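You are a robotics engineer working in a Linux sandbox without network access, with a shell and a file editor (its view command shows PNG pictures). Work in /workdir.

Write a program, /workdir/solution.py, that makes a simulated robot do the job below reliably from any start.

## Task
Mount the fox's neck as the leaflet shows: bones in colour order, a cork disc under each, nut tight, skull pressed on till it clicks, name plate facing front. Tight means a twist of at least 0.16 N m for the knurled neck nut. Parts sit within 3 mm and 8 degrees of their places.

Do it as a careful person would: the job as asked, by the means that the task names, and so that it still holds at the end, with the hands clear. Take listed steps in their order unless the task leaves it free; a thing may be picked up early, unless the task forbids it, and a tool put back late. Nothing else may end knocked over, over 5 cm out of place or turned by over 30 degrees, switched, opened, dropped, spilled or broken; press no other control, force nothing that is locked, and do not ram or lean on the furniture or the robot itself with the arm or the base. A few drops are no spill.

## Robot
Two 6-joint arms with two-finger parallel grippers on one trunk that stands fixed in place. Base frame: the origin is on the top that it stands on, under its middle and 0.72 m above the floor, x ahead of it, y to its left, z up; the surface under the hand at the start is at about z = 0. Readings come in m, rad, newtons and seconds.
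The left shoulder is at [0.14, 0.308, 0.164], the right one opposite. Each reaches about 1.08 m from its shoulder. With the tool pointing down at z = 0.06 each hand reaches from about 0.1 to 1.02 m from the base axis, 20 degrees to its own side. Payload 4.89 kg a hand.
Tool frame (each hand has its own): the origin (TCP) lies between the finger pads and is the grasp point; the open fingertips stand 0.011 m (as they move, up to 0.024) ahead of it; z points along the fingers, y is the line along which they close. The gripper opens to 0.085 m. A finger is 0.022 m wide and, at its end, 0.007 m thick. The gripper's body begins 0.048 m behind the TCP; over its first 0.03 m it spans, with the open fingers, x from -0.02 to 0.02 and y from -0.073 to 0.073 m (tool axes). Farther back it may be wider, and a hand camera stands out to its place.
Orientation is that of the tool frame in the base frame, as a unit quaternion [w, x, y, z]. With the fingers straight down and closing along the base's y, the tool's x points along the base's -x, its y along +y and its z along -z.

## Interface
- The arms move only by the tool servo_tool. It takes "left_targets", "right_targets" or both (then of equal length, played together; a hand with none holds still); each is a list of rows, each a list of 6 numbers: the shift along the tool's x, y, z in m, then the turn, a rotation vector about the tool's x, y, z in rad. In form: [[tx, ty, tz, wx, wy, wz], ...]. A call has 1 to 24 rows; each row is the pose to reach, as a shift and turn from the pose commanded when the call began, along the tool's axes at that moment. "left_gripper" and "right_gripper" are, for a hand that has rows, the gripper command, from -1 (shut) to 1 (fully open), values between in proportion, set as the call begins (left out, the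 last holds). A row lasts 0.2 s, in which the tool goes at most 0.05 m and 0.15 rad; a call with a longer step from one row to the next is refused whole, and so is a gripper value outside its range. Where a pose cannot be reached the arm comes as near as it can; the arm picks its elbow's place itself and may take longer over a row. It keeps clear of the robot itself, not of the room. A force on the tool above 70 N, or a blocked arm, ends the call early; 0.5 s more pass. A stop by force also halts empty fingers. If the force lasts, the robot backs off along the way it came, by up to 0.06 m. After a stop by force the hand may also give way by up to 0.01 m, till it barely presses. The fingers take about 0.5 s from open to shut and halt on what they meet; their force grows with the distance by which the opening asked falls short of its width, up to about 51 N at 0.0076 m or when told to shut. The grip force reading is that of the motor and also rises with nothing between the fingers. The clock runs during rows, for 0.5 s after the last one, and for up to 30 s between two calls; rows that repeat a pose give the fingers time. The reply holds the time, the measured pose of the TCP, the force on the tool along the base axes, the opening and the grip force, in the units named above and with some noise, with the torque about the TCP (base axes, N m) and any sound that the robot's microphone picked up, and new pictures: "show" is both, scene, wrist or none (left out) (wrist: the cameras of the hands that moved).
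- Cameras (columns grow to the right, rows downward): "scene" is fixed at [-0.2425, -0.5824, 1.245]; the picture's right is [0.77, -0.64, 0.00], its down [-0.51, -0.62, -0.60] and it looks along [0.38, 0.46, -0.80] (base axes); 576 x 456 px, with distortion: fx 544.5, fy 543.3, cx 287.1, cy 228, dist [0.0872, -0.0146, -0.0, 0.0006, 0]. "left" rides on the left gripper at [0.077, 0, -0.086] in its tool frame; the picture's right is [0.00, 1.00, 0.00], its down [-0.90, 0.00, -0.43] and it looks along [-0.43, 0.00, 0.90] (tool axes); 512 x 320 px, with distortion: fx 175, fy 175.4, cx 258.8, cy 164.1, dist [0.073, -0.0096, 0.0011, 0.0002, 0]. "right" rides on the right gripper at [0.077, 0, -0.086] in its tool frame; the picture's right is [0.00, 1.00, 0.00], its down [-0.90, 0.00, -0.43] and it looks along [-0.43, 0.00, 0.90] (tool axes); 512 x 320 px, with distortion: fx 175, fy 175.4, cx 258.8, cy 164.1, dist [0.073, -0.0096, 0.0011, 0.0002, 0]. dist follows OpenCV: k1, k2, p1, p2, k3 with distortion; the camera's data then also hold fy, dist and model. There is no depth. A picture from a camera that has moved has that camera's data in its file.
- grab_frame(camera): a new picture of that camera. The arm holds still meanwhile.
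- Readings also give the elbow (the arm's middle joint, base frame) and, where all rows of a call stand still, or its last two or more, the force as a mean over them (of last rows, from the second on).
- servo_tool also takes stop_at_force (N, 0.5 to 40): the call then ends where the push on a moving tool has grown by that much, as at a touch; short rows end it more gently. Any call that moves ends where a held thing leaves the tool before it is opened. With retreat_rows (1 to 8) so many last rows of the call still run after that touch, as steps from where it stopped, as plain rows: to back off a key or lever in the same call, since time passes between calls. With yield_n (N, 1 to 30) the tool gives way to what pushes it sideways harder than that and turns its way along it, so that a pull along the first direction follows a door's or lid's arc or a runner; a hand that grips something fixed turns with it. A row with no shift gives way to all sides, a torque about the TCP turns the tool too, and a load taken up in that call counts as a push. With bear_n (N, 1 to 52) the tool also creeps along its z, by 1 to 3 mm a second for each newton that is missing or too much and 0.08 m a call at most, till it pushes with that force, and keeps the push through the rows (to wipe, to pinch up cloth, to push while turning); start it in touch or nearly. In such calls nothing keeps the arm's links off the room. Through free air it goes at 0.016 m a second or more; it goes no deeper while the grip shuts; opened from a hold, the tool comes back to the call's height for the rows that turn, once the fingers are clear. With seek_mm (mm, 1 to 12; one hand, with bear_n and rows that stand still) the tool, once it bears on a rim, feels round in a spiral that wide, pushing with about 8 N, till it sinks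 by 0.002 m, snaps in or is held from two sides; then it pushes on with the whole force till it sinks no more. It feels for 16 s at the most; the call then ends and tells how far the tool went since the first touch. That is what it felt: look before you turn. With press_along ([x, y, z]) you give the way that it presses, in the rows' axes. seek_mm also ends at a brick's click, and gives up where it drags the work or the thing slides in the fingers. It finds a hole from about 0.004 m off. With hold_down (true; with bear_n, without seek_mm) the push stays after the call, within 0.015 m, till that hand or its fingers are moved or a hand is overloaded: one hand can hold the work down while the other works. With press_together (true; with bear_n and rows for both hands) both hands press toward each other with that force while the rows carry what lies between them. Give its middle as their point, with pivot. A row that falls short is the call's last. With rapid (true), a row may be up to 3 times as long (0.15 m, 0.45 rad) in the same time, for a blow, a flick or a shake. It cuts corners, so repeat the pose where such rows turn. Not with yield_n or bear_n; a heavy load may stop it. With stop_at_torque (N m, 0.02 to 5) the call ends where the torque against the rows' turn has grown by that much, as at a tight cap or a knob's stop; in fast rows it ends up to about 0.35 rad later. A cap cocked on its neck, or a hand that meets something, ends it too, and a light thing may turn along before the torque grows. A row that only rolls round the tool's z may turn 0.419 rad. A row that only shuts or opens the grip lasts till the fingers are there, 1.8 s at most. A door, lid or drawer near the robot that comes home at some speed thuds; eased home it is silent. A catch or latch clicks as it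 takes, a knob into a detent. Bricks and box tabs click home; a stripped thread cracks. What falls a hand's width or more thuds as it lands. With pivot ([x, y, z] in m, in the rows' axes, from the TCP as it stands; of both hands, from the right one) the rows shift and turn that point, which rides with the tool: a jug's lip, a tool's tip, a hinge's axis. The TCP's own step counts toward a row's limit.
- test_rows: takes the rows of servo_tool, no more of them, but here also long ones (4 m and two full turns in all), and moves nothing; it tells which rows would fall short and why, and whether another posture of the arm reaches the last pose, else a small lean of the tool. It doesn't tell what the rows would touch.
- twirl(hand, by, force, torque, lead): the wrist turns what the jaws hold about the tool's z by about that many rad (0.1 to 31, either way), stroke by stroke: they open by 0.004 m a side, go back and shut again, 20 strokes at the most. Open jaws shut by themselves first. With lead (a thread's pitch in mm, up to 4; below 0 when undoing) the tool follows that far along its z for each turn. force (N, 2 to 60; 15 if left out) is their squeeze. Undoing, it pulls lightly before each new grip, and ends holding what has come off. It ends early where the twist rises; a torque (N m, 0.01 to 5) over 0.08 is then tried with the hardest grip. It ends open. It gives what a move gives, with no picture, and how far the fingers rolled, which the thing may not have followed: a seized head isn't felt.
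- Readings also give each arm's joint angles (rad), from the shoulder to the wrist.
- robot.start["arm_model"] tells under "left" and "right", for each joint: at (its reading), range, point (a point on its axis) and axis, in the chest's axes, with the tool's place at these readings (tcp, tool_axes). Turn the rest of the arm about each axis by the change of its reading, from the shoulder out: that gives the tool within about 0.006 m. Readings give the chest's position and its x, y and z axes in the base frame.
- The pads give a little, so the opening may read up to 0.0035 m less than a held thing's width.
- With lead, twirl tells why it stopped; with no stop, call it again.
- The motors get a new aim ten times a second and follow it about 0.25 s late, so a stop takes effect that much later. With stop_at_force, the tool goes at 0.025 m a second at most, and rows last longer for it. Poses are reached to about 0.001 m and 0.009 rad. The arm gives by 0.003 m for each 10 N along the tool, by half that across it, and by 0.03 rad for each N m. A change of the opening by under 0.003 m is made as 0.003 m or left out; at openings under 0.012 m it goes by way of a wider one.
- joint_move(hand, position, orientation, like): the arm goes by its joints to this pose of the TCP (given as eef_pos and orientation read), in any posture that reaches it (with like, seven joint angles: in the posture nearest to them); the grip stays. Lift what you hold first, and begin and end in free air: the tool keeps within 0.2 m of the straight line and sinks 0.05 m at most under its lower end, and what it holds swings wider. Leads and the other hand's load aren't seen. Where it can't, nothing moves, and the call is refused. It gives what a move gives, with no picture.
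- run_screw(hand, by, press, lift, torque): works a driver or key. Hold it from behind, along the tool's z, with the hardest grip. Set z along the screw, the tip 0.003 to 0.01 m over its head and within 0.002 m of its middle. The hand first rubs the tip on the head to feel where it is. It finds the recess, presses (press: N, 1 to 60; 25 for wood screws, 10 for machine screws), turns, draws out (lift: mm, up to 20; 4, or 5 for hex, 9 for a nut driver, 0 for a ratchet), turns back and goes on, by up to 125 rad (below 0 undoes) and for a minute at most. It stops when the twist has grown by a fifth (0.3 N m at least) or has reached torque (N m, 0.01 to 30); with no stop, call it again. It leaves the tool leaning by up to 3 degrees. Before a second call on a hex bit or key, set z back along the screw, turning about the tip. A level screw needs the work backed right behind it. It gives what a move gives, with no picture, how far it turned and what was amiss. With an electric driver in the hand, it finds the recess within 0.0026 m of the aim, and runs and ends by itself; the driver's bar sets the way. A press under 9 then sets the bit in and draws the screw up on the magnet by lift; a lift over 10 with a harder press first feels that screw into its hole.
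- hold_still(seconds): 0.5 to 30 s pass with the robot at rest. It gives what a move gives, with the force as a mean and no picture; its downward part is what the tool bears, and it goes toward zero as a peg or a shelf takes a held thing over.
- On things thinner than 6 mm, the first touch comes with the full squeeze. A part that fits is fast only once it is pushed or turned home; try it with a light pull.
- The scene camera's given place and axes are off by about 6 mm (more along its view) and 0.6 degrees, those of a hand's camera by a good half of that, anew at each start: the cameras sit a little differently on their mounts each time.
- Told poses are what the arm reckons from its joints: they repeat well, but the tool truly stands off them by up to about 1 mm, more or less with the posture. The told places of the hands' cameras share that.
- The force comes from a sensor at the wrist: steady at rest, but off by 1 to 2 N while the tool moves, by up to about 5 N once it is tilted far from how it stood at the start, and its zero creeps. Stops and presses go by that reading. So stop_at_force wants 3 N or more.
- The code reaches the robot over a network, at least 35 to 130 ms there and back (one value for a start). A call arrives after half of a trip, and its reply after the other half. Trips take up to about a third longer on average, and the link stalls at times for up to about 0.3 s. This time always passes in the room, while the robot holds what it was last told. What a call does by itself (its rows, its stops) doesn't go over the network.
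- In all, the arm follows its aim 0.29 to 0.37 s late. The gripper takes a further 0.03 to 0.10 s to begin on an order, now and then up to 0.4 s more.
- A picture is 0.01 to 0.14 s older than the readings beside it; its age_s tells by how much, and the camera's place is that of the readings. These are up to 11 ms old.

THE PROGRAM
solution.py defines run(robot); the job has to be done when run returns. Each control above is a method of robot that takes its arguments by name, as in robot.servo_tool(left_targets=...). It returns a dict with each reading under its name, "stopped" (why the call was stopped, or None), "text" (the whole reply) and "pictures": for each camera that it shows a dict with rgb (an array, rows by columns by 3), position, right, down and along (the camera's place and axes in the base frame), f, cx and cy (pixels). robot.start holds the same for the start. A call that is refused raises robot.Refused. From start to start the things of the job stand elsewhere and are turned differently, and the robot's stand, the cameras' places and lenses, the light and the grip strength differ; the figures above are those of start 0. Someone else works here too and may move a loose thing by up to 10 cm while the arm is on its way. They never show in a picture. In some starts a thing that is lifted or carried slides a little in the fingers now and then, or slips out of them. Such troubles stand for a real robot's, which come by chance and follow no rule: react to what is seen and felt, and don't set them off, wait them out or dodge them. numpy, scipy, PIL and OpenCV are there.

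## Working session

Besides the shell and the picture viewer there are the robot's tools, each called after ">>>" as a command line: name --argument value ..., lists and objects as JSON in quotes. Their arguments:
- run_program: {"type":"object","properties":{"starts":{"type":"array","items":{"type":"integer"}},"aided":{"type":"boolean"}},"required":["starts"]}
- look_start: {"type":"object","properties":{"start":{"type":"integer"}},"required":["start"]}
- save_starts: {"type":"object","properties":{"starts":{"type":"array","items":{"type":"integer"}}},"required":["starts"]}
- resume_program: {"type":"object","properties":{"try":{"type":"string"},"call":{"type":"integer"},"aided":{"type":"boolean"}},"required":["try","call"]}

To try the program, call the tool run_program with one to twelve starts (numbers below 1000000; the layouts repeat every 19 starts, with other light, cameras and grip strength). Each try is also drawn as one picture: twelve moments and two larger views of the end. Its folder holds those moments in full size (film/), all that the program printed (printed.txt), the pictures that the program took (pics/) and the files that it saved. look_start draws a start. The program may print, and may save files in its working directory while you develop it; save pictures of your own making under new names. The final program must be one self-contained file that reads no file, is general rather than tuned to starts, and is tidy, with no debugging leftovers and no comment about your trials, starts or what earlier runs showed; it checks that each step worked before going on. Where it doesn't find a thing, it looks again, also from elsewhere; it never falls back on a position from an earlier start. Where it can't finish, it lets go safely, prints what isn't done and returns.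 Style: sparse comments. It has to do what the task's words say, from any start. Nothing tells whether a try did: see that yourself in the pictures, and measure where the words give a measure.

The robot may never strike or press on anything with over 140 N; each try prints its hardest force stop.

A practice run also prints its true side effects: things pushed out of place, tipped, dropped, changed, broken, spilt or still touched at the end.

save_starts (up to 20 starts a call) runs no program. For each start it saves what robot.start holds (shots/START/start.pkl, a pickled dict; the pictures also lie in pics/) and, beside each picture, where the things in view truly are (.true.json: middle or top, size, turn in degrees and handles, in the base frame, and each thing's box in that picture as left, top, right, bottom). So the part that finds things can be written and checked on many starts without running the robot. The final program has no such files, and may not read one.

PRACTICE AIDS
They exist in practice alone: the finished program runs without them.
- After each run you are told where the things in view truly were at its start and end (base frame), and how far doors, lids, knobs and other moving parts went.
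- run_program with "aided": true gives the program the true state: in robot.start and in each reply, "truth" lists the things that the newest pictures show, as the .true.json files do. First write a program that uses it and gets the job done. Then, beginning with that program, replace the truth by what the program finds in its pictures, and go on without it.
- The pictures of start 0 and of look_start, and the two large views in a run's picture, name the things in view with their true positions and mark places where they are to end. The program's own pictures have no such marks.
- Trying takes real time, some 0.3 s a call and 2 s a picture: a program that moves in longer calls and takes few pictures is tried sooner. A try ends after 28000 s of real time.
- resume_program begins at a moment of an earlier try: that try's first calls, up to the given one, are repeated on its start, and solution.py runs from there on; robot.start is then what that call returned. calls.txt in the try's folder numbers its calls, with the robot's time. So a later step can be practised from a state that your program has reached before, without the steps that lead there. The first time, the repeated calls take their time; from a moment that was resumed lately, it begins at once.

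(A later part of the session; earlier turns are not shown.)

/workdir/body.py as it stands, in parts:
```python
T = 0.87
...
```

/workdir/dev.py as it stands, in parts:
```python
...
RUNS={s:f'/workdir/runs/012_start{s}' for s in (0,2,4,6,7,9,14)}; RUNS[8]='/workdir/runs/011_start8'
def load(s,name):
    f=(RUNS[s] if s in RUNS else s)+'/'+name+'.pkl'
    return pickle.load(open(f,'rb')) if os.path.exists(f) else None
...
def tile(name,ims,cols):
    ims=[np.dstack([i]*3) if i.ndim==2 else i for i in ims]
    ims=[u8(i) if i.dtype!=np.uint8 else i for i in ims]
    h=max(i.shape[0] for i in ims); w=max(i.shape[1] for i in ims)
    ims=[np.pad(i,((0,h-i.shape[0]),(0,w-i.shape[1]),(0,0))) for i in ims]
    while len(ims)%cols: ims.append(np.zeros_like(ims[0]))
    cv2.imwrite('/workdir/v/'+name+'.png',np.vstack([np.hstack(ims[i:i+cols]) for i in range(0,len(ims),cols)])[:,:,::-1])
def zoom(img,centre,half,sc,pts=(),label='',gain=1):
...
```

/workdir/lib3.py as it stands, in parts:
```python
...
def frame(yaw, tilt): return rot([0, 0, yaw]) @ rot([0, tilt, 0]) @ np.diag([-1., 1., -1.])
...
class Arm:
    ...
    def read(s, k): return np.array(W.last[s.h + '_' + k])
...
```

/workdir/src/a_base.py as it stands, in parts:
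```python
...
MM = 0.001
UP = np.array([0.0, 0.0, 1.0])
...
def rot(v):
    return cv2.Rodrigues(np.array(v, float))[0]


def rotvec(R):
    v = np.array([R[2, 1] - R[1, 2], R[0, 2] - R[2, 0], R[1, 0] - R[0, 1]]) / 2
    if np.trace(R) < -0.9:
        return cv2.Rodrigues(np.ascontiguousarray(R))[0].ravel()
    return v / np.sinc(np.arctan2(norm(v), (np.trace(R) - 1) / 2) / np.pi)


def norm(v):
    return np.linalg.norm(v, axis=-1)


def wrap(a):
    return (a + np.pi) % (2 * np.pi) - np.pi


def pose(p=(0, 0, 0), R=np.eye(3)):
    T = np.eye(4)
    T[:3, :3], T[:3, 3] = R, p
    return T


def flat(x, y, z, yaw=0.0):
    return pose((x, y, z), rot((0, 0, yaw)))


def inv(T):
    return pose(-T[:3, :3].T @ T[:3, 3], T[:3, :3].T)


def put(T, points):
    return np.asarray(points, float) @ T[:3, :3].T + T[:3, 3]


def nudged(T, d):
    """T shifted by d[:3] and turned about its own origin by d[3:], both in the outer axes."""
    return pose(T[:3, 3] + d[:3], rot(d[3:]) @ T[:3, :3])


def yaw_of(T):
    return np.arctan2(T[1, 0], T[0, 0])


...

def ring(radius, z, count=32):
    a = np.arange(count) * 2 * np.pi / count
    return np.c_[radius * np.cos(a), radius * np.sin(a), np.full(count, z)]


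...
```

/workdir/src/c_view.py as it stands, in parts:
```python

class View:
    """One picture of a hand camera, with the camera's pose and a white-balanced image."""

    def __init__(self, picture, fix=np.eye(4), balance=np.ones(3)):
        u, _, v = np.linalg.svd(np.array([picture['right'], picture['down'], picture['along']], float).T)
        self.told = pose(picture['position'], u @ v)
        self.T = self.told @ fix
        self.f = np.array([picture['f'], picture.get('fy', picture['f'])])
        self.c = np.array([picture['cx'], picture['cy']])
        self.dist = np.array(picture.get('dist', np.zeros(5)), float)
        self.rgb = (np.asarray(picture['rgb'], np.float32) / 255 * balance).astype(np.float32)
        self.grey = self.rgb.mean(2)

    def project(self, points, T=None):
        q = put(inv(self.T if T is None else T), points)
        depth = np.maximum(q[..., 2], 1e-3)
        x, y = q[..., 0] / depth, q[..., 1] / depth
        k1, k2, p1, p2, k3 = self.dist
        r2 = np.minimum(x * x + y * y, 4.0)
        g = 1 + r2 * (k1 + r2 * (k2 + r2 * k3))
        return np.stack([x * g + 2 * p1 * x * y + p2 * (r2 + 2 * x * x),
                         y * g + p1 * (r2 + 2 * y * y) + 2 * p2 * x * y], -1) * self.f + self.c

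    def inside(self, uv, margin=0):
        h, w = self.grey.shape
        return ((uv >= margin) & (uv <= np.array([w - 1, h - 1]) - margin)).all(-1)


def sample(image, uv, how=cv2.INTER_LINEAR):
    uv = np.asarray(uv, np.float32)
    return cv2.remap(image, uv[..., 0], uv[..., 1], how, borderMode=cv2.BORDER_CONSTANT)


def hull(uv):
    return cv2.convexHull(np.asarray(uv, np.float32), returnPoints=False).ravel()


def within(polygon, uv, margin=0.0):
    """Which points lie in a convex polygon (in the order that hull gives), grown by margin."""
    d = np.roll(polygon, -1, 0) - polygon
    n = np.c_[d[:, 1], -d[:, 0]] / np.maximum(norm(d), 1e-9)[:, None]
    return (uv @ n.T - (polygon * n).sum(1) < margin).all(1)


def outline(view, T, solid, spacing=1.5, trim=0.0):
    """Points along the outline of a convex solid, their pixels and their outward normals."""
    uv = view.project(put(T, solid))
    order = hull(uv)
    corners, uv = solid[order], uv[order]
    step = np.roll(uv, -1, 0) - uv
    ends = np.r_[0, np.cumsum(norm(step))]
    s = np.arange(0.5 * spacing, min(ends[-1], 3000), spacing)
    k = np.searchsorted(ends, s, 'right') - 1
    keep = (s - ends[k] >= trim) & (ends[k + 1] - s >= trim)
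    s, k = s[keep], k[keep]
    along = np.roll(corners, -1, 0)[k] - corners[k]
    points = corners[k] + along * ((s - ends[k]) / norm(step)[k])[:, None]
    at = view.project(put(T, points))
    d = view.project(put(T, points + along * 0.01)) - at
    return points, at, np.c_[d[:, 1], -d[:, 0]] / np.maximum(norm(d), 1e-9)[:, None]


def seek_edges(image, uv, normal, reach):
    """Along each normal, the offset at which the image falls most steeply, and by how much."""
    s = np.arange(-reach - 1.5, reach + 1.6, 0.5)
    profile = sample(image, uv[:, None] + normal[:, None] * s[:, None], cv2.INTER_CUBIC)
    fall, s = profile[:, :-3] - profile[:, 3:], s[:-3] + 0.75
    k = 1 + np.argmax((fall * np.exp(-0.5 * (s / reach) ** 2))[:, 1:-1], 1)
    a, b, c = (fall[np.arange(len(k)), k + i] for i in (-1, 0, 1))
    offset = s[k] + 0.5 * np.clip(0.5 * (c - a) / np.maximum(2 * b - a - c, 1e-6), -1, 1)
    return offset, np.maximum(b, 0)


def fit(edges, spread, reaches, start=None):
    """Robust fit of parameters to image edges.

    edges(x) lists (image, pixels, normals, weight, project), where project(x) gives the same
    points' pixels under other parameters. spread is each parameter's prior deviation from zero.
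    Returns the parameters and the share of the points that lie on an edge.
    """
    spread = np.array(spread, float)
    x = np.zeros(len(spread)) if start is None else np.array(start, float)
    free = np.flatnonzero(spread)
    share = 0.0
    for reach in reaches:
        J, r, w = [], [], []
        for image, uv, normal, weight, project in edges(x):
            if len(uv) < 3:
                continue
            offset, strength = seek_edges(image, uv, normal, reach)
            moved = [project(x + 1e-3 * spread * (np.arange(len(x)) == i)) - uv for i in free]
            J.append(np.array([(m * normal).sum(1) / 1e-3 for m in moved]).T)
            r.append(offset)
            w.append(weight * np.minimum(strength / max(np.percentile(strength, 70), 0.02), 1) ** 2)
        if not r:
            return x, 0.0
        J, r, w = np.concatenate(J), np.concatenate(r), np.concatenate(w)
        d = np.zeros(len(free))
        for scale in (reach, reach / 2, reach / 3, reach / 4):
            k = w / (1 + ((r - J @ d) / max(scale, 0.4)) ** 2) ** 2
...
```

```bash
cd /workdir && python3 - <<'E'
import re
s=open('src/a_base.py').read()
s=s.replace('''def nudged(T, d):
    """T shifted by d[:3] and turned about its own origin by d[3:], both in the outer axes."""
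    return pose(T[:3, 3] + d[:3], rot(d[3:]) @ T[:3, :3])
''','''def moved(T, shift):
    return pose(shift) @ T


def nudged(T, d, about=np.zeros(3)):
    """T shifted by d[:3] and turned by d[3:] about a point, all in its own axes."""
    return T @ pose(about + d[:3], rot(d[3:6])) @ pose(-about)


def blend(A, B, share):
    return pose(A[:3, 3] + share * (B[:3, 3] - A[:3, 3]),
                A[:3, :3] @ rot(share * rotvec(A[:3, :3].T @ B[:3, :3])))


def gap(A, B):
    """Distance and angle between two poses."""
    return norm(A[:3, 3] - B[:3, 3]), norm(rotvec(A[:3, :3].T @ B[:3, :3]))
''')
s=s[:s.index('def ring(')].rstrip()+'\n'
open('src/a_base.py','w').write(s)
E
cat > src/b_parts.py <<'E'


# Shapes of the things, as unions of convex solids.

def ring(radius, z, count=24):
    a = np.arange(count) * 2 * np.pi / count
    return np.c_[radius * np.cos(a), radius * np.sin(a), np.full(count, z)]


def drum(*sections):
    return np.concatenate([ring(radius, z) for radius, z in sections])


def oblong(x, y, z, centre=(0, 0)):
    return np.array([[x, y, z], [-x, y, z], [-x, -y, z], [x, -y, z]]) + [*centre, 0]


def block(x, y, z0, z1, centre=(0, 0)):
    return np.r_[oblong(x, y, z0, centre), oblong(x, y, z1, centre)]


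def egg(centre, radii, turn=0.0):
    ball = drum(*[(np.cos(a), np.sin(a)) for a in np.radians(range(-90, 91, 30))])[::2]
    return (ball * radii) @ rot((0, 0, turn)).T + centre


def tubes(path, radius):
    return [np.r_[egg(a, radius), egg(b, radius)] for a, b in zip(path, path[1:])]


def mirrored(solids):
    return solids + [solid * [1, -1, 1] for solid in solids]


class Part:
    """A kind of thing. Its sizes are given in mm, from the lower end of its hole.

    grip is the point between the pads, low the height of the fingers' lowest point, and period
    the turn after which it looks the same (0 if it is round).
    """

    def __init__(self, name, solids, hue, saturation, width=0, grip=(0, 0, 0), low=1.2, period=2 * np.pi, hole=0):
        self.name, self.hue, self.saturation, self.period = name, np.radians(hue), saturation, period
        self.solids = [solid * MM for solid in solids]
        self.width, self.grip, self.low, self.hole = width * MM, np.array(grip) * MM, low * MM, hole * MM
        self.points = np.concatenate(self.solids)
        self.height = self.points[:, 2].max()
        self.radius = norm(self.points[:, :2]).max()

    def likeness(self, view):
        """How much each pixel looks like this thing, from 0 to 1."""
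        hue = np.clip(2 - np.abs(wrap(view.hue - self.hue)) / (0.12 if 0.2 < self.hue < 1 else 0.2), 0, 1)
        return hue * np.clip((view.saturation / self.saturation - 0.35) / 0.3, 0, 1)

    def contrast(self, view):
        """An image that is high on this thing and falls off evenly across its outline."""
        c = view.chroma * np.exp(-1j * self.hue)
        return np.maximum(c.real - np.abs(c.imag), 0).astype(np.float32)


class Pale(Part):
    def likeness(self, view):
        return np.clip((self.contrast(view) / view.level - 1.1) / 0.25, 0, 1)

    def contrast(self, view):
        return view.rgb.min(2)


class Dark(Part):
    def likeness(self, view):
        return np.clip((0.6 - view.rgb.max(2) / view.level) / 0.25, 0, 1)

    def contrast(self, view):
        return -view.rgb.max(2)


class Slate(Dark):
    def likeness(self, view):
        cool = np.clip(view.saturation * np.cos(view.hue - self.hue) / self.saturation * 2 - 0.2, 0, 1)
        return np.maximum(cool * (view.saturation < 0.4), super().likeness(view))


def bone(colour, hue, saturation, length, width, wing=(4.3, 9.0, 3.7), sweep=0.11):
    body = drum((9.6, 0), (10.4, 1.1), (10.4, 15.9), (9.6, 17))
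    spine = egg(((length + 5.5) / 2, 0, 8.5), ((length - 26.5) / 2, 2.1, 4.6))
    side = [egg((-1.2, width / 2 - 0.3 - wing[1], 8.5), wing, sweep), egg((12.7, 8.35, 8.5), (3.5, 2.6, 6.5))]
    side += tubes([(4, 8, 8.5), (12, 8.3, 8.5), (17.3, 5.2, 8.5), (20.1, 0, 8.5)], 2.2)
    return Part(colour + ' bone', [body, spine] + mirrored(side), hue, saturation, width, (-2, 0, 8.5), hole=7.8)


def skull_solids():
    cuts = [ring(1, 0, 16)[:, [2, 0, 1]] * (0, y, z) + (x, 0, middle)
            for x, y, middle, z in [(30.8, 15.7, 29.3, 12.8), (66.5, 10.4, 26, 11.5), (110.1, 6.4, 20.2, 4)]]
    arch = [(12.8, 21.7, 22.3), (24.3, 34.2, 23.8), (38.6, 34.4, 23.2), (54.3, 27.6, 23.1), (65.2, 12.5, 22.8)]
    return [egg((10.6, 0, 28.9), (26.6, 21.6, 16.6)), np.r_[cuts[0], cuts[1]], np.r_[cuts[1], cuts[2]]
            ] + mirrored(tubes(arch, 2.5))


BONES = [bone('purple', -95, 0.54, 66, 38), bone('blue', -132, 0.8, 57, 42), bone('teal', -175, 0.64, 51, 44),
         bone('green', 126, 0.48, 47, 44), bone('yellow', 51, 0.63, 45, 42), bone('orange', 21, 0.66, 43, 40),
         bone('red', -1, 0.67, 52, 36), bone('pink', -30, 0.33, 36, 56, (7.1, 11.5, 3.7), 0.16)]
COLLAR = Part('collar', [drum((20, 0), (20, 8), (12, 18))], 21.6, 0.44, 40, (0, 0, 5), period=0, hole=10.5)
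DISC = Part('cork disc', [drum((12, 0), (12, 4))], 30, 0.39, 24, (0, 0, 2), low=-3.5, period=0, hole=11)
NUT = Part('nut', [drum((13, 5), (13, 13)), drum((6, 0), (6, 5))], 41, 0.63, 26, (0, 0, 9), low=2.4, period=0, hole=6)
PLATE = Dark('name plate', [block(2.5, 28, 9, 29)], 0, 0, 5, (0, 12, 22), low=15.6, period=np.pi)
SKULL = Pale('skull', skull_solids(), 0, 0, 42, (1, 0, 29), low=17.6)
PLINTH = Slate('plinth', [block(60, 100, -24, 0)], -138, 0.15, period=np.pi)

BOARD_HALF = np.array([0.16, 0.45])
BOARD_TOP = 0.009
PEG_HEIGHT = 0.009
HOLDER_FLOOR = 0.005
REST_HEIGHT = 0.003
PLINTH_HEIGHT = 0.024
# On the plinth, from the middle of its top; its front is toward -x.
ROD_FOOT = np.array([0.010, -0.030, 0.0])
ROD_LENGTH = 0.209
SQUARE_LENGTH = 0.1815
SLOT_FLOOR = np.array([-0.044, 0.0, -0.009])
SLOT_FRAME = oblong(0.0075, 0.0345, 0, SLOT_FLOOR[:2])
SLOT_MOUTH = oblong(0.0029, 0.02875, 0, SLOT_FLOOR[:2])


def fingertip(width):
    """How far the fingertips stand ahead of the TCP at an opening."""
    return np.sqrt(0.0575 ** 2 - (width / 2 - 0.0056) ** 2) - 0.033


def hand_solids(width):
    end, y = fingertip(width), width / 2
    return [block(0.02, 0.04, -0.08, -0.055)] + mirrored([
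        block(0.0105, 0.0035, end - 0.0375, end - 0.0005, (0, y + 0.0035)),
        np.r_[oblong(0.0075, 0.006, end - 0.006, (0, y + 0.008)), oblong(0.01, 0.008, end - 0.036, (0, y + 0.01))],
        np.r_[oblong(0.016, 0.016, end - 0.042, (0, y + 0.019)), oblong(0.018, 0.025, -0.085, (0, 0.034))]])
E
python3 - <<'E'
s=open('/workdir/src/c_view.py').read()
a=s.index('class View'); b=s.index('    def project')
s='''

# Pictures and the fitting of shapes to them.

class View:
    """One picture of a hand camera, with the tool's pose and opening at that moment."""

    def __init__(self, picture, tool, width):
        u, _, v = np.linalg.svd(np.array([picture['right'], picture['down'], picture['along']], float).T)
        self.told = pose(picture['position'], u @ v)
        self.f = np.array([picture['f'], picture.get('fy', picture['f'])])
        self.c = np.array([picture['cx'], picture['cy']])
        self.dist = np.array(picture.get('dist', np.zeros(5)), float)
        self.raw = np.asarray(picture['rgb'], np.float32) / 255
        self.tool, self.width = tool, width
        self.correct(np.eye(4), np.full(3, 0.4))

    def correct(self, mount, board_colour):
        """Applies the camera's offset on its mount, and takes the board's colour for grey."""
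        self.T = self.told @ mount
        self.level = float(np.mean(board_colour))
        self.rgb = (self.raw * self.level / board_colour).astype(np.float32)
        self.warmth = self.rgb[..., 0] - self.rgb[..., 2]
        soft = cv2.GaussianBlur(self.rgb, (0, 0), 0.6)
        self.chroma = self.rgb @ (np.array([2, -1, -1]) / 6 ** 0.5 + np.array([0, 1j, -1j]) / 2 ** 0.5)
        self.hue = np.angle(soft @ (np.array([2, -1, -1]) / 6 ** 0.5 + np.array([0, 1j, -1j]) / 2 ** 0.5))
        self.saturation = 1 - (soft.min(2) + 0.01) / (soft.max(2) + 0.01)
        self.free = 1 - cv2.dilate(self.silhouette(self.tool, hand_solids(self.width)), np.ones((5, 5), np.uint8))
        return self

'''+s[b:]
s=s.replace('''    def project(self, points, T=None):
        q = put(inv(self.T if T is None else T), points)''','''    def project(self, points):
        q = put(inv(self.T), points)''')
a=s.index('    def inside'); b=s.index('def sample')
s=s[:a]+'''    def shows(self, uv, margin=4):
        """Which pixels lie in the picture and are not hidden by the hand."""
        h, w = self.raw.shape[:2]
        ok = ((uv >= margin) & (uv <= np.array([w - 1, h - 1]) - margin)).all(-1)
        u, v = np.round(uv[ok]).astype(int).T
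        ok[ok] = self.free[v, u] > 0
        return ok

    def at_height(self, uv, z):
        """The point at a height that a pixel shows."""
        ray = (uv - self.c) / self.f
        for _ in range(6):
            ray = ray + (uv - self.project(put(self.T, [*ray, 1]))) / self.f / (1 + 0.15 * ray @ ray)
        way = self.T[:3, :3] @ [*ray, 1]
        return self.T[:3, 3] + way * (z - self.T[2, 3]) / way[2]

    def silhouette(self, T, solids, corner=(0, 0), shape=None):
        mask = np.zeros(shape or self.raw.shape[:2], np.uint8)
        for solid in solids:
            uv = self.project(put(T, solid)) - corner
            cv2.fillConvexPoly(mask, np.round(uv[hull(uv)] * 16).astype(np.int32), 1, shift=4)
        return mask


'''+s[b:]
s=s.replace('''def sample(image, uv, how=cv2.INTER_LINEAR):
    uv = np.asarray(uv, np.float32)
    return cv2.remap(image, uv[..., 0], uv[..., 1], how, borderMode=cv2.BORDER_CONSTANT)''','''def sample(image, uv, how=cv2.INTER_LINEAR):
    uv = np.asarray(uv, np.float32)
    return cv2.remap(image.astype(np.float32, copy=False), uv[..., 0], uv[..., 1], how, borderMode=cv2.BORDER_CONSTANT)''')
a=s.index('def outline'); b=s.index('def seek_edges')
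s=s[:a]+'''def outline(view, T, solids):
    """Points along the outline of a union of convex solids, and its direction at each."""
    pixels = [view.project(put(T, solid)) for solid in solids]
    orders = [hull(uv) for uv in pixels]
    points, ways = [], []
    for i, (solid, uv, order) in enumerate(zip(solids, pixels, orders)):
        lengths = norm(uv[np.roll(order, -1)] - uv[order])
        ends = np.r_[0, np.cumsum(lengths)]
        s = np.arange(0.75, min(ends[-1], 3000), 1.5)
        k = np.searchsorted(ends, s, 'right') - 1
        way = (solid[np.roll(order, -1)] - solid[order])[k]
        point = solid[order][k] + way * ((s - ends[k]) / lengths[k])[:, None]
        at = view.project(put(T, point))
        keep = view.shows(at)
        for j in set(range(len(solids))) - {i}:
            keep &= ~within(pixels[j][orders[j]], at, 1.0)
        points.append(point[keep])
        ways.append(way[keep])
    return np.concatenate(points), np.concatenate(ways)


def edge_set(view, image, lines, placed, x, weight=1.0):
    """Input for fit: lines on a thing whose pose under the parameters x is placed(x)."""
    points, ways = lines
    uv = view.project(put(placed(x), points))
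    d = view.project(put(placed(x), points + 0.01 * ways)) - uv
    normal = np.c_[d[:, 1], -d[:, 0]] / np.maximum(norm(d), 1e-9)[:, None]
    return image, uv, normal, weight, lambda y: view.project(put(placed(y), points))


'''+s[b:]
s=s.replace('''    edges(x) lists (image, pixels, normals, weight, project), where project(x) gives the same
    points' pixels under other parameters. spread is each parameter's prior deviation from zero.
''','''    edges(x) lists the edge sets; spread is each parameter's prior deviation from zero.
''')
s=s.replace("moved = [project(x + 1e-3 * spread * (np.arange(len(x)) == i)) - uv for i in free]\n            J.append(np.array([(m * normal).sum(1) / 1e-3 for m in moved]).T)","steps = [project(x + 1e-3 * spread * (np.arange(len(x)) == i)) - uv for i in free]\n            J.append(np.array([(step * normal).sum(1) / 1e-3 for step in steps]).T)")
open('/workdir/src/c_view.py','w').write(s)
E
cat > src/d_sight.py <<'E'


# Finding things.

def grid(frame, half, step, z):
    x, y = (np.arange(-h, h + step / 2, step) for h in half)
    return put(frame, np.stack(np.meshgrid(x, y, [z - frame[2, 3]], indexing='ij'), -1)[:, :, 0])


def find_board(views):
    """The board's pose, from its wooden rim."""
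    step, size = 0.004, np.array([0.55, 0.75])
    points = grid(flat(0.4, 0, 0), size, step, BOARD_TOP)
    ridge = np.zeros(points.shape[:2], np.float32)
    for view in views:
        warm = sample(view.warmth * view.free, view.project(points))
        ridge = np.maximum(ridge, np.clip(cv2.morphologyEx(warm, cv2.MORPH_TOPHAT, np.ones((7, 7))) / 0.1, 0, 1))
    ridge = cv2.GaussianBlur(ridge, (0, 0), 1)
    best = (0, None)
    for yaw in np.radians(np.arange(-30, 30.1, 1)):
        corners = put(flat(0, 0, 0, yaw), oblong(*(BOARD_HALF - 0.005), 0))[:, 1::-1] / step
        half = np.ceil(corners.max(0)).astype(int) + 1
        rim = np.zeros(2 * half[::-1] + 1, np.float32)
        cv2.polylines(rim, [np.round(corners + half).astype(np.int32)], True, 1.0)
        _, score, _, (j, i) = cv2.minMaxLoc(cv2.matchTemplate(ridge, rim / rim.sum(), cv2.TM_CCORR))
        if score > best[0]:
            best = score, flat(*points[i + half[1], j + half[0]], yaw)
    return best[1] if best[0] > 0.35 else None


def board_colour(views, board):
    points = grid(board, BOARD_HALF - 0.02, 0.005, BOARD_TOP)
    pixels = np.concatenate([sample(v.raw, v.project(points))[v.shows(v.project(points))] for v in views])
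    grey = pixels.mean(1) + 1e-3
    return np.median(pixels / grey[:, None], 0) * np.median(grey)


def stencil(view, part, T, corner, shape):
    """Masks of a part's surface and of a band around it, in a window of the picture."""
    inside = view.silhouette(T, part.solids, corner, shape)
    band = cv2.dilate(inside, np.ones((7, 7), np.uint8)) - inside
    if part.hole:
        inside &= 1 - view.silhouette(T, [ring(0.6 * part.hole, part.height, 8)], corner, shape)
    return inside, band


def match(view, part, T):
    """How well a part at a pose explains the picture, from 0 to 1; None where it is out of sight."""
    if view.shows(view.project(put(T, part.points[::3])), 1).mean() < 0.5:
        return None
    inside, band = (mask & view.free > 0 for mask in stencil(view, part, T, (0, 0), None))
    if not inside.any() or not band.any():
        return None
    likeness = part.likeness(view)
    return likeness[inside].mean() - likeness[band].mean()


def refine(views, part, T, spread, reaches=(3, 2, 1.5, 1.5)):
    """The pose near T at which a part's outline fits best, and the share of it that fits."""
    images = [part.contrast(view) for view in views]

    def placed(x):
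        return nudged(T, x, part.grip)

    def edges(x):
        return [edge_set(v, image, outline(v, placed(x), part.solids), placed, x) for v, image in zip(views, images)]

    x, share = fit(edges, spread, reaches)
    return placed(x), share


def best_turn(view, part, likeness, centre):
    """The flat pose near a point at which a part's silhouette covers most of its colour."""
    middle = UP * part.points[:, 2].mean()
    uv = view.project(centre + middle)
    sweep = view.project(centre + drum((part.radius, part.points[:, 2].min()), (part.radius, part.height)))
    size = int(np.abs(sweep - uv).max()) + 4
    slack = size * (3 if part.period == 0 else 5) // 10
    if size > 200:
        return 0, None
    window = cv2.getRectSubPix(np.pad(likeness, 1).astype(np.float32), (2 * (size + slack) + 1,) * 2, tuple(uv + 1))
    best = (-1, None)
    for yaw in np.arange(0, part.period or 0.1, np.pi / 15):
        inside, band = stencil(view, part, flat(*centre, yaw), uv - size, (2 * size + 1,) * 2)
        kernel = (inside / max(inside.sum(), 1) - band / max(band.sum(), 1)).astype(np.float32)
        _, score, _, spot = cv2.minMaxLoc(cv2.matchTemplate(window, kernel, cv2.TM_CCORR))
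        if score > best[0]:
            best = score, flat(*(view.at_height(uv + spot - slack, (centre + middle)[2]) - middle), yaw)
    return best


def spots(view, part, z, region, half, count):
    """Flat poses at height z in a region at which the part may lie, with their scores."""
    likeness = part.likeness(view) * view.free
    points = grid(region, half, 0.002, z + part.points[:, 2].mean())
    core = np.clip(np.ptp(part.solids[0], axis=0)[:2].min() / 0.002, 7, 40)
    heat = cv2.GaussianBlur(sample(likeness, view.project(points)), (0, 0), core / 3.5)
    found = []
    for _ in range(count):
        _, top, _, (j, i) = cv2.minMaxLoc(heat)
        if top < 0.35:
            break
        cv2.circle(heat, (j, i), int(1.3 * core), 0, -1)
        found.append(best_turn(view, part, likeness, np.r_[points[i, j, :2], z]))
    return sorted((f for f in found if f[0] > 0.25), key=lambda f: -f[0])
E
cat > dev2.py <<'E'
from dev import *
from scipy.spatial.transform import Rotation as Rot
import time
CAL=pickle.load(open('refcal2.pkl','rb'))
def fixT(x): return pose(x[:3],rot(x[3:6]))
def toolof(d):
    h=d['hand']; q=d['last'][h+'_orientation']
    return pose(d['last'][h+'_eef_pos'],Rot.from_quat([q[1],q[2],q[3],q[0]]).as_matrix())
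def raw(s,n,run=None):
    d=load(run or s,n)
    if d is None: return None
    v=View(d['pic'],toolof(d),d['last'][d['hand']+'_gripper_width']); v.truth=d['truth']; v.name=n; v.s=s; v.h=d['hand'][0]; return v
BC={}
def cv(s,n,run=None,cal=True):
    v=raw(s,n,run)
    if v is None: return None
    if (v.h,s) not in BC: BC[v.h,s]=board_colour([raw(s,k) for k in (['l_survey','l_survey2'] if v.h=='l' else ['r_survey'])],flat(.33,0,.009))
    return v.correct(fixT(CAL[v.h,s]) if cal else np.eye(4),BC[v.h,s])
B0=flat(.33,0,.009)
def meancol(v,part,T):
    m=cv2.erode(stencil(v,part,T,(0,0),None)[0],np.ones((2,2),np.uint8))&v.free>0
    if not m.any(): return 0,0,0
    c=np.median(v.rgb[m],0); ch=c@(np.array([2,-1,-1])/6**.5+np.array([0,1j,-1j])/2**.5)
    return np.degrees(np.angle(ch)),1-c.min()/c.max(),c.max()/v.level
E
cat > t.py <<'E'
from dev2 import *
for s in RUNS:
    vs=[raw(s,n) for n in ['r_survey','l_survey','l_survey2']]
    t=time.time(); B=find_board(vs); print(s,B[:3,3]*1e3,np.degrees(yaw_of(B)),'%.1fs'%(time.time()-t))
for s in (0,6,7):
  for n in ['r_survey','l_survey']:
    v=cv(s,n)
    for part,z,cnt in [(b,.009,3) for b in BONES]+[(COLLAR,.009,14),(DISC,.018,30),(NUT,.009,14),(PLATE,.014,12),(SKULL,.012,4),(PLINTH,.033,3)]:
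        if n[0]=='r' and part not in BONES+[NUT] or n[0]=='l' and part in BONES: continue
        t=time.time(); f=spots(v,part,z,B0,BOARD_HALF+.03,cnt)
        print(s,n,part.name,'%.1fs'%(time.time()-t),' | '.join('%.2f (%d,%d,%d) %d %.2f %.2f'%(sc,T[0,3]*1e3,T[1,3]*1e3,np.degrees(yaw_of(T)),*meancol(v,part,T)) for sc,T in (f[:3] if part is not DISC else f[:1]+f[7:11])))
E
python3 t.py
```

```text
0 [334.  -2.   9.] 0.0 0.1s
2 [330.  -2.   9.] 0.0 0.1s
4 [330.  -2.   9.] 0.0 0.1s
6 [326.   2.   9.] 0.0 0.1s
7 [330.   2.   9.] 0.0 0.1s
9 [334.  -2.   9.] 0.0 0.1s
14 [330.  -6.   9.] 0.0 0.1s
8 [330.  -2.   9.] 0.0 0.1s
0 r_survey purple bone 0.1s 0.74 (364,-379,-84) -92 0.51 0.94 | 0.73 (365,-378,-84) -90 0.47 0.88
0 r_survey blue bone 0.1s 0.73 (289,-290,-84) -129 0.55 1.04 | 0.51 (533,-471,108) -143 0.52 1.26
0 r_survey teal bone 0.0s 0.75 (444,-289,-96) -174 0.55 0.94
0 r_survey green bone 0.0s 0.77 (214,-290,-84) 120 0.39 0.80
0 r_survey yellow bone 0.1s 0.79 (366,-289,-84) 51 0.56 1.30 | 0.33 (237,105,72) 2 0.18 0.73 | 0.26 (448,-11,59) 49 0.46 0.98
0 r_survey orange bone 0.1s 0.84 (215,-378,-96) 23 0.64 1.10
0 r_survey red bone 0.1s 0.76 (217,-190,-96) 2 0.62 0.69 | 0.76 (217,-190,-96) 1 0.60 0.70
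0 r_survey pink bone 0.1s 0.75 (298,-397,-12) -32 0.40 1.31 | 0.61 (305,-393,-144) -25 0.31 1.13 | 0.59 (298,-404,0) -28 0.35 1.19
0 r_survey nut 0.0s 0.78 (450,-9,0) 42 0.54 1.06 | 0.49 (194,126,0) 37 0.49 0.30 | 0.45 (239,104,0) 37 0.34 0.97
0 l_survey collar 0.0s 0.85 (361,394,0) 21 0.44 0.74
0 l_survey cork disc 0.0s 0.89 (279,274,0) 30 0.38 1.10 | 0.84 (340,274,0) 33 0.37 1.19 | 0.49 (196,90,0) 41 0.51 0.31 | 0.44 (413,228,0) 31 0.31 1.25 | 0.41 (190,135,0) 34 0.34 0.82
0 l_survey nut 0.0s 0.68 (451,-9,0) 41 0.57 0.82 | 0.38 (195,106,0) 31 0.49 0.31 | 0.35 (217,394,0) 37 0.38 1.27
0 l_survey name plate 0.1s 0.56 (194,110,0) 39 0.50 0.18 | 0.55 (194,109,0) 40 0.52 0.18 | 0.55 (150,402,0) 119 0.15 0.21
0 l_survey skull 0.2s 0.42 (487,423,36) -138 0.03 1.56 | 0.40 (489,425,36) -140 0.03 1.57 | 0.36 (508,186,-12) -141 0.06 1.59
0 l_survey plinth 0.1s 0.63 (305,111,0) -135 0.16 0.69 | 0.58 (304,109,0) -135 0.16 0.69 | 0.28 (212,106,0) -141 0.13 0.58
6 r_survey purple bone 0.1s 0.73 (366,-377,-84) -96 0.47 0.95 | 0.72 (365,-378,-84) -96 0.46 0.94
6 r_survey blue bone 0.1s 0.72 (311,-274,-96) -131 0.59 1.18 | 0.49 (547,-494,-36) -143 0.50 1.42
6 r_survey teal bone 0.0s 0.70 (441,-289,-84) -175 0.54 0.95
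6 r_survey green bone 0.0s 0.73 (217,-290,-96) 121 0.40 0.76
6 r_survey yellow bone 0.1s 0.78 (366,-289,-84) 49 0.58 1.35 | 0.34 (236,106,72) 38 0.41 1.08 | 0.33 (237,107,72) 36 0.38 1.07
6 r_survey orange bone 0.1s 0.82 (217,-376,-96) 21 0.63 1.10 | 0.60 (417,78,119) 19 0.40 0.69 | 0.59 (418,77,108) 20 0.43 0.67
6 r_survey red bone 0.0s 0.76 (217,-190,-96) 1 0.55 0.76
6 r_survey pink bone 0.1s 0.78 (291,-376,-84) -32 0.39 1.41 | 0.61 (285,-383,48) -26 0.31 1.25 | 0.60 (299,-382,131) -30 0.33 1.14
6 r_survey nut 0.0s 0.73 (439,0,0) 41 0.54 1.05 | 0.52 (194,129,0) 37 0.51 0.30 | 0.47 (241,143,0) 31 0.30 0.82
6 l_survey collar 0.0s 0.82 (413,83,0) 22 0.41 0.69 | 0.28 (274,343,0) 47 0.12 0.95 | 0.27 (272,403,0) 40 0.14 1.07
6 l_survey cork disc 0.0s 0.89 (340,336,0) 30 0.38 1.23 | 0.80 (219,336,0) 30 0.38 1.17 | 0.46 (416,228,0) 30 0.30 1.22 | 0.42 (193,135,0) 33 0.40 0.57 | 0.40 (195,102,0) 31 0.49 0.37
6 l_survey nut 0.0s 0.69 (440,0,0) 41 0.54 0.92 | 0.42 (239,85,0) 35 0.24 0.64 | 0.40 (239,123,0) 43 0.26 0.59
6 l_survey name plate 0.1s 0.52 (193,110,0) 37 0.46 0.18 | 0.51 (194,112,0) 37 0.46 0.18 | 0.51 (193,111,0) 37 0.46 0.18
6 l_survey skull 0.2s 0.45 (434,139,96) 43 0.10 1.38 | 0.36 (502,148,0) -136 0.06 1.59 | 0.35 (531,298,96) -119 0.03 1.60
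6 l_survey plinth 0.1s 0.62 (305,115,0) -137 0.15 0.70 | 0.58 (304,110,0) -136 0.16 0.70 | 0.42 (252,69,83) -141 0.13 0.64
7 r_survey purple bone 0.1s 0.70 (365,-377,-84) -89 0.45 0.83 | 0.69 (365,-378,-84) -91 0.46 0.85
7 r_survey blue bone 0.0s 0.71 (293,-290,-96) -132 0.60 1.14
7 r_survey teal bone 0.0s 0.73 (446,-289,-96) -177 0.53 0.88
7 r_survey green bone 0.1s 0.73 (217,-290,-96) 122 0.41 0.81 | 0.39 (156,-53,59) 117 0.28 0.23
7 r_survey yellow bone 0.1s 0.79 (367,-289,-84) 49 0.60 1.32 | 0.42 (237,105,72) 33 0.34 1.02 | 0.30 (444,8,-108) 45 0.55 0.88
7 r_survey orange bone 0.1s 0.82 (217,-378,-96) 20 0.64 1.13 | 0.28 (193,80,119) 30 0.46 0.67
7 r_survey red bone 0.1s 0.76 (218,-190,-96) 1 0.57 0.79 | 0.75 (217,-190,-96) 2 0.58 0.83
7 r_survey pink bone 0.1s 0.77 (291,-378,-96) -30 0.38 1.39 | 0.60 (285,-385,48) -19 0.28 1.25 | 0.60 (299,-384,131) -27 0.35 1.18
7 r_survey nut 0.0s 0.76 (442,0,0) 44 0.56 0.88 | 0.49 (241,105,0) 40 0.36 1.17 | 0.47 (239,143,0) 37 0.33 0.88
7 l_survey collar 0.0s 0.88 (394,328,0) 23 0.49 0.71
7 l_survey cork disc 0.0s 0.87 (279,334,0) 30 0.37 1.23 | 0.79 (219,274,0) 31 0.36 1.08 | 0.61 (441,229,0) 34 0.34 1.08 | 0.57 (441,199,0) 34 0.23 0.82 | 0.42 (438,174,0) 34 0.36 1.02
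7 l_survey nut 0.0s 0.78 (440,0,0) 41 0.56 1.05 | 0.44 (239,83,0) 24 0.27 0.76 | 0.41 (442,203,0) 34 0.31 1.06
7 l_survey name plate 0.1s 0.55 (194,111,0) 33 0.58 0.20 | 0.55 (193,111,0) 33 0.58 0.20 | 0.53 (159,382,0) 112 0.28 0.21
7 l_survey skull 0.2s 0.36 (587,165,-36) -137 0.13 1.58 | 0.34 (486,435,48) -30 0.01 1.40 | 0.34 (499,371,11) -142 0.04 1.74
7 l_survey plinth 0.1s 0.56 (305,107,167) -141 0.16 0.74 | 0.52 (304,107,0) -138 0.17 0.74 | 0.30 (219,182,0) -136 0.12 0.62
```

```bash
cd /workdir && cat > t2.py <<'E'
from dev2 import *
ims=[]
for s in (0,7,9,14):
    v=cv(s,'l_survey'); 
    for im in (v.rgb,np.dstack([SKULL.likeness(v),PLINTH.likeness(v),PLATE.likeness(v)]),v.rgb.min(2)/v.level/2):
        ims.append(zoom(im.astype(np.float32),(200,105),(128,55*1.7),2,label=str(s)))
tile('a',ims,3)
E
python3 t2.py
```

```text
(no output)
```

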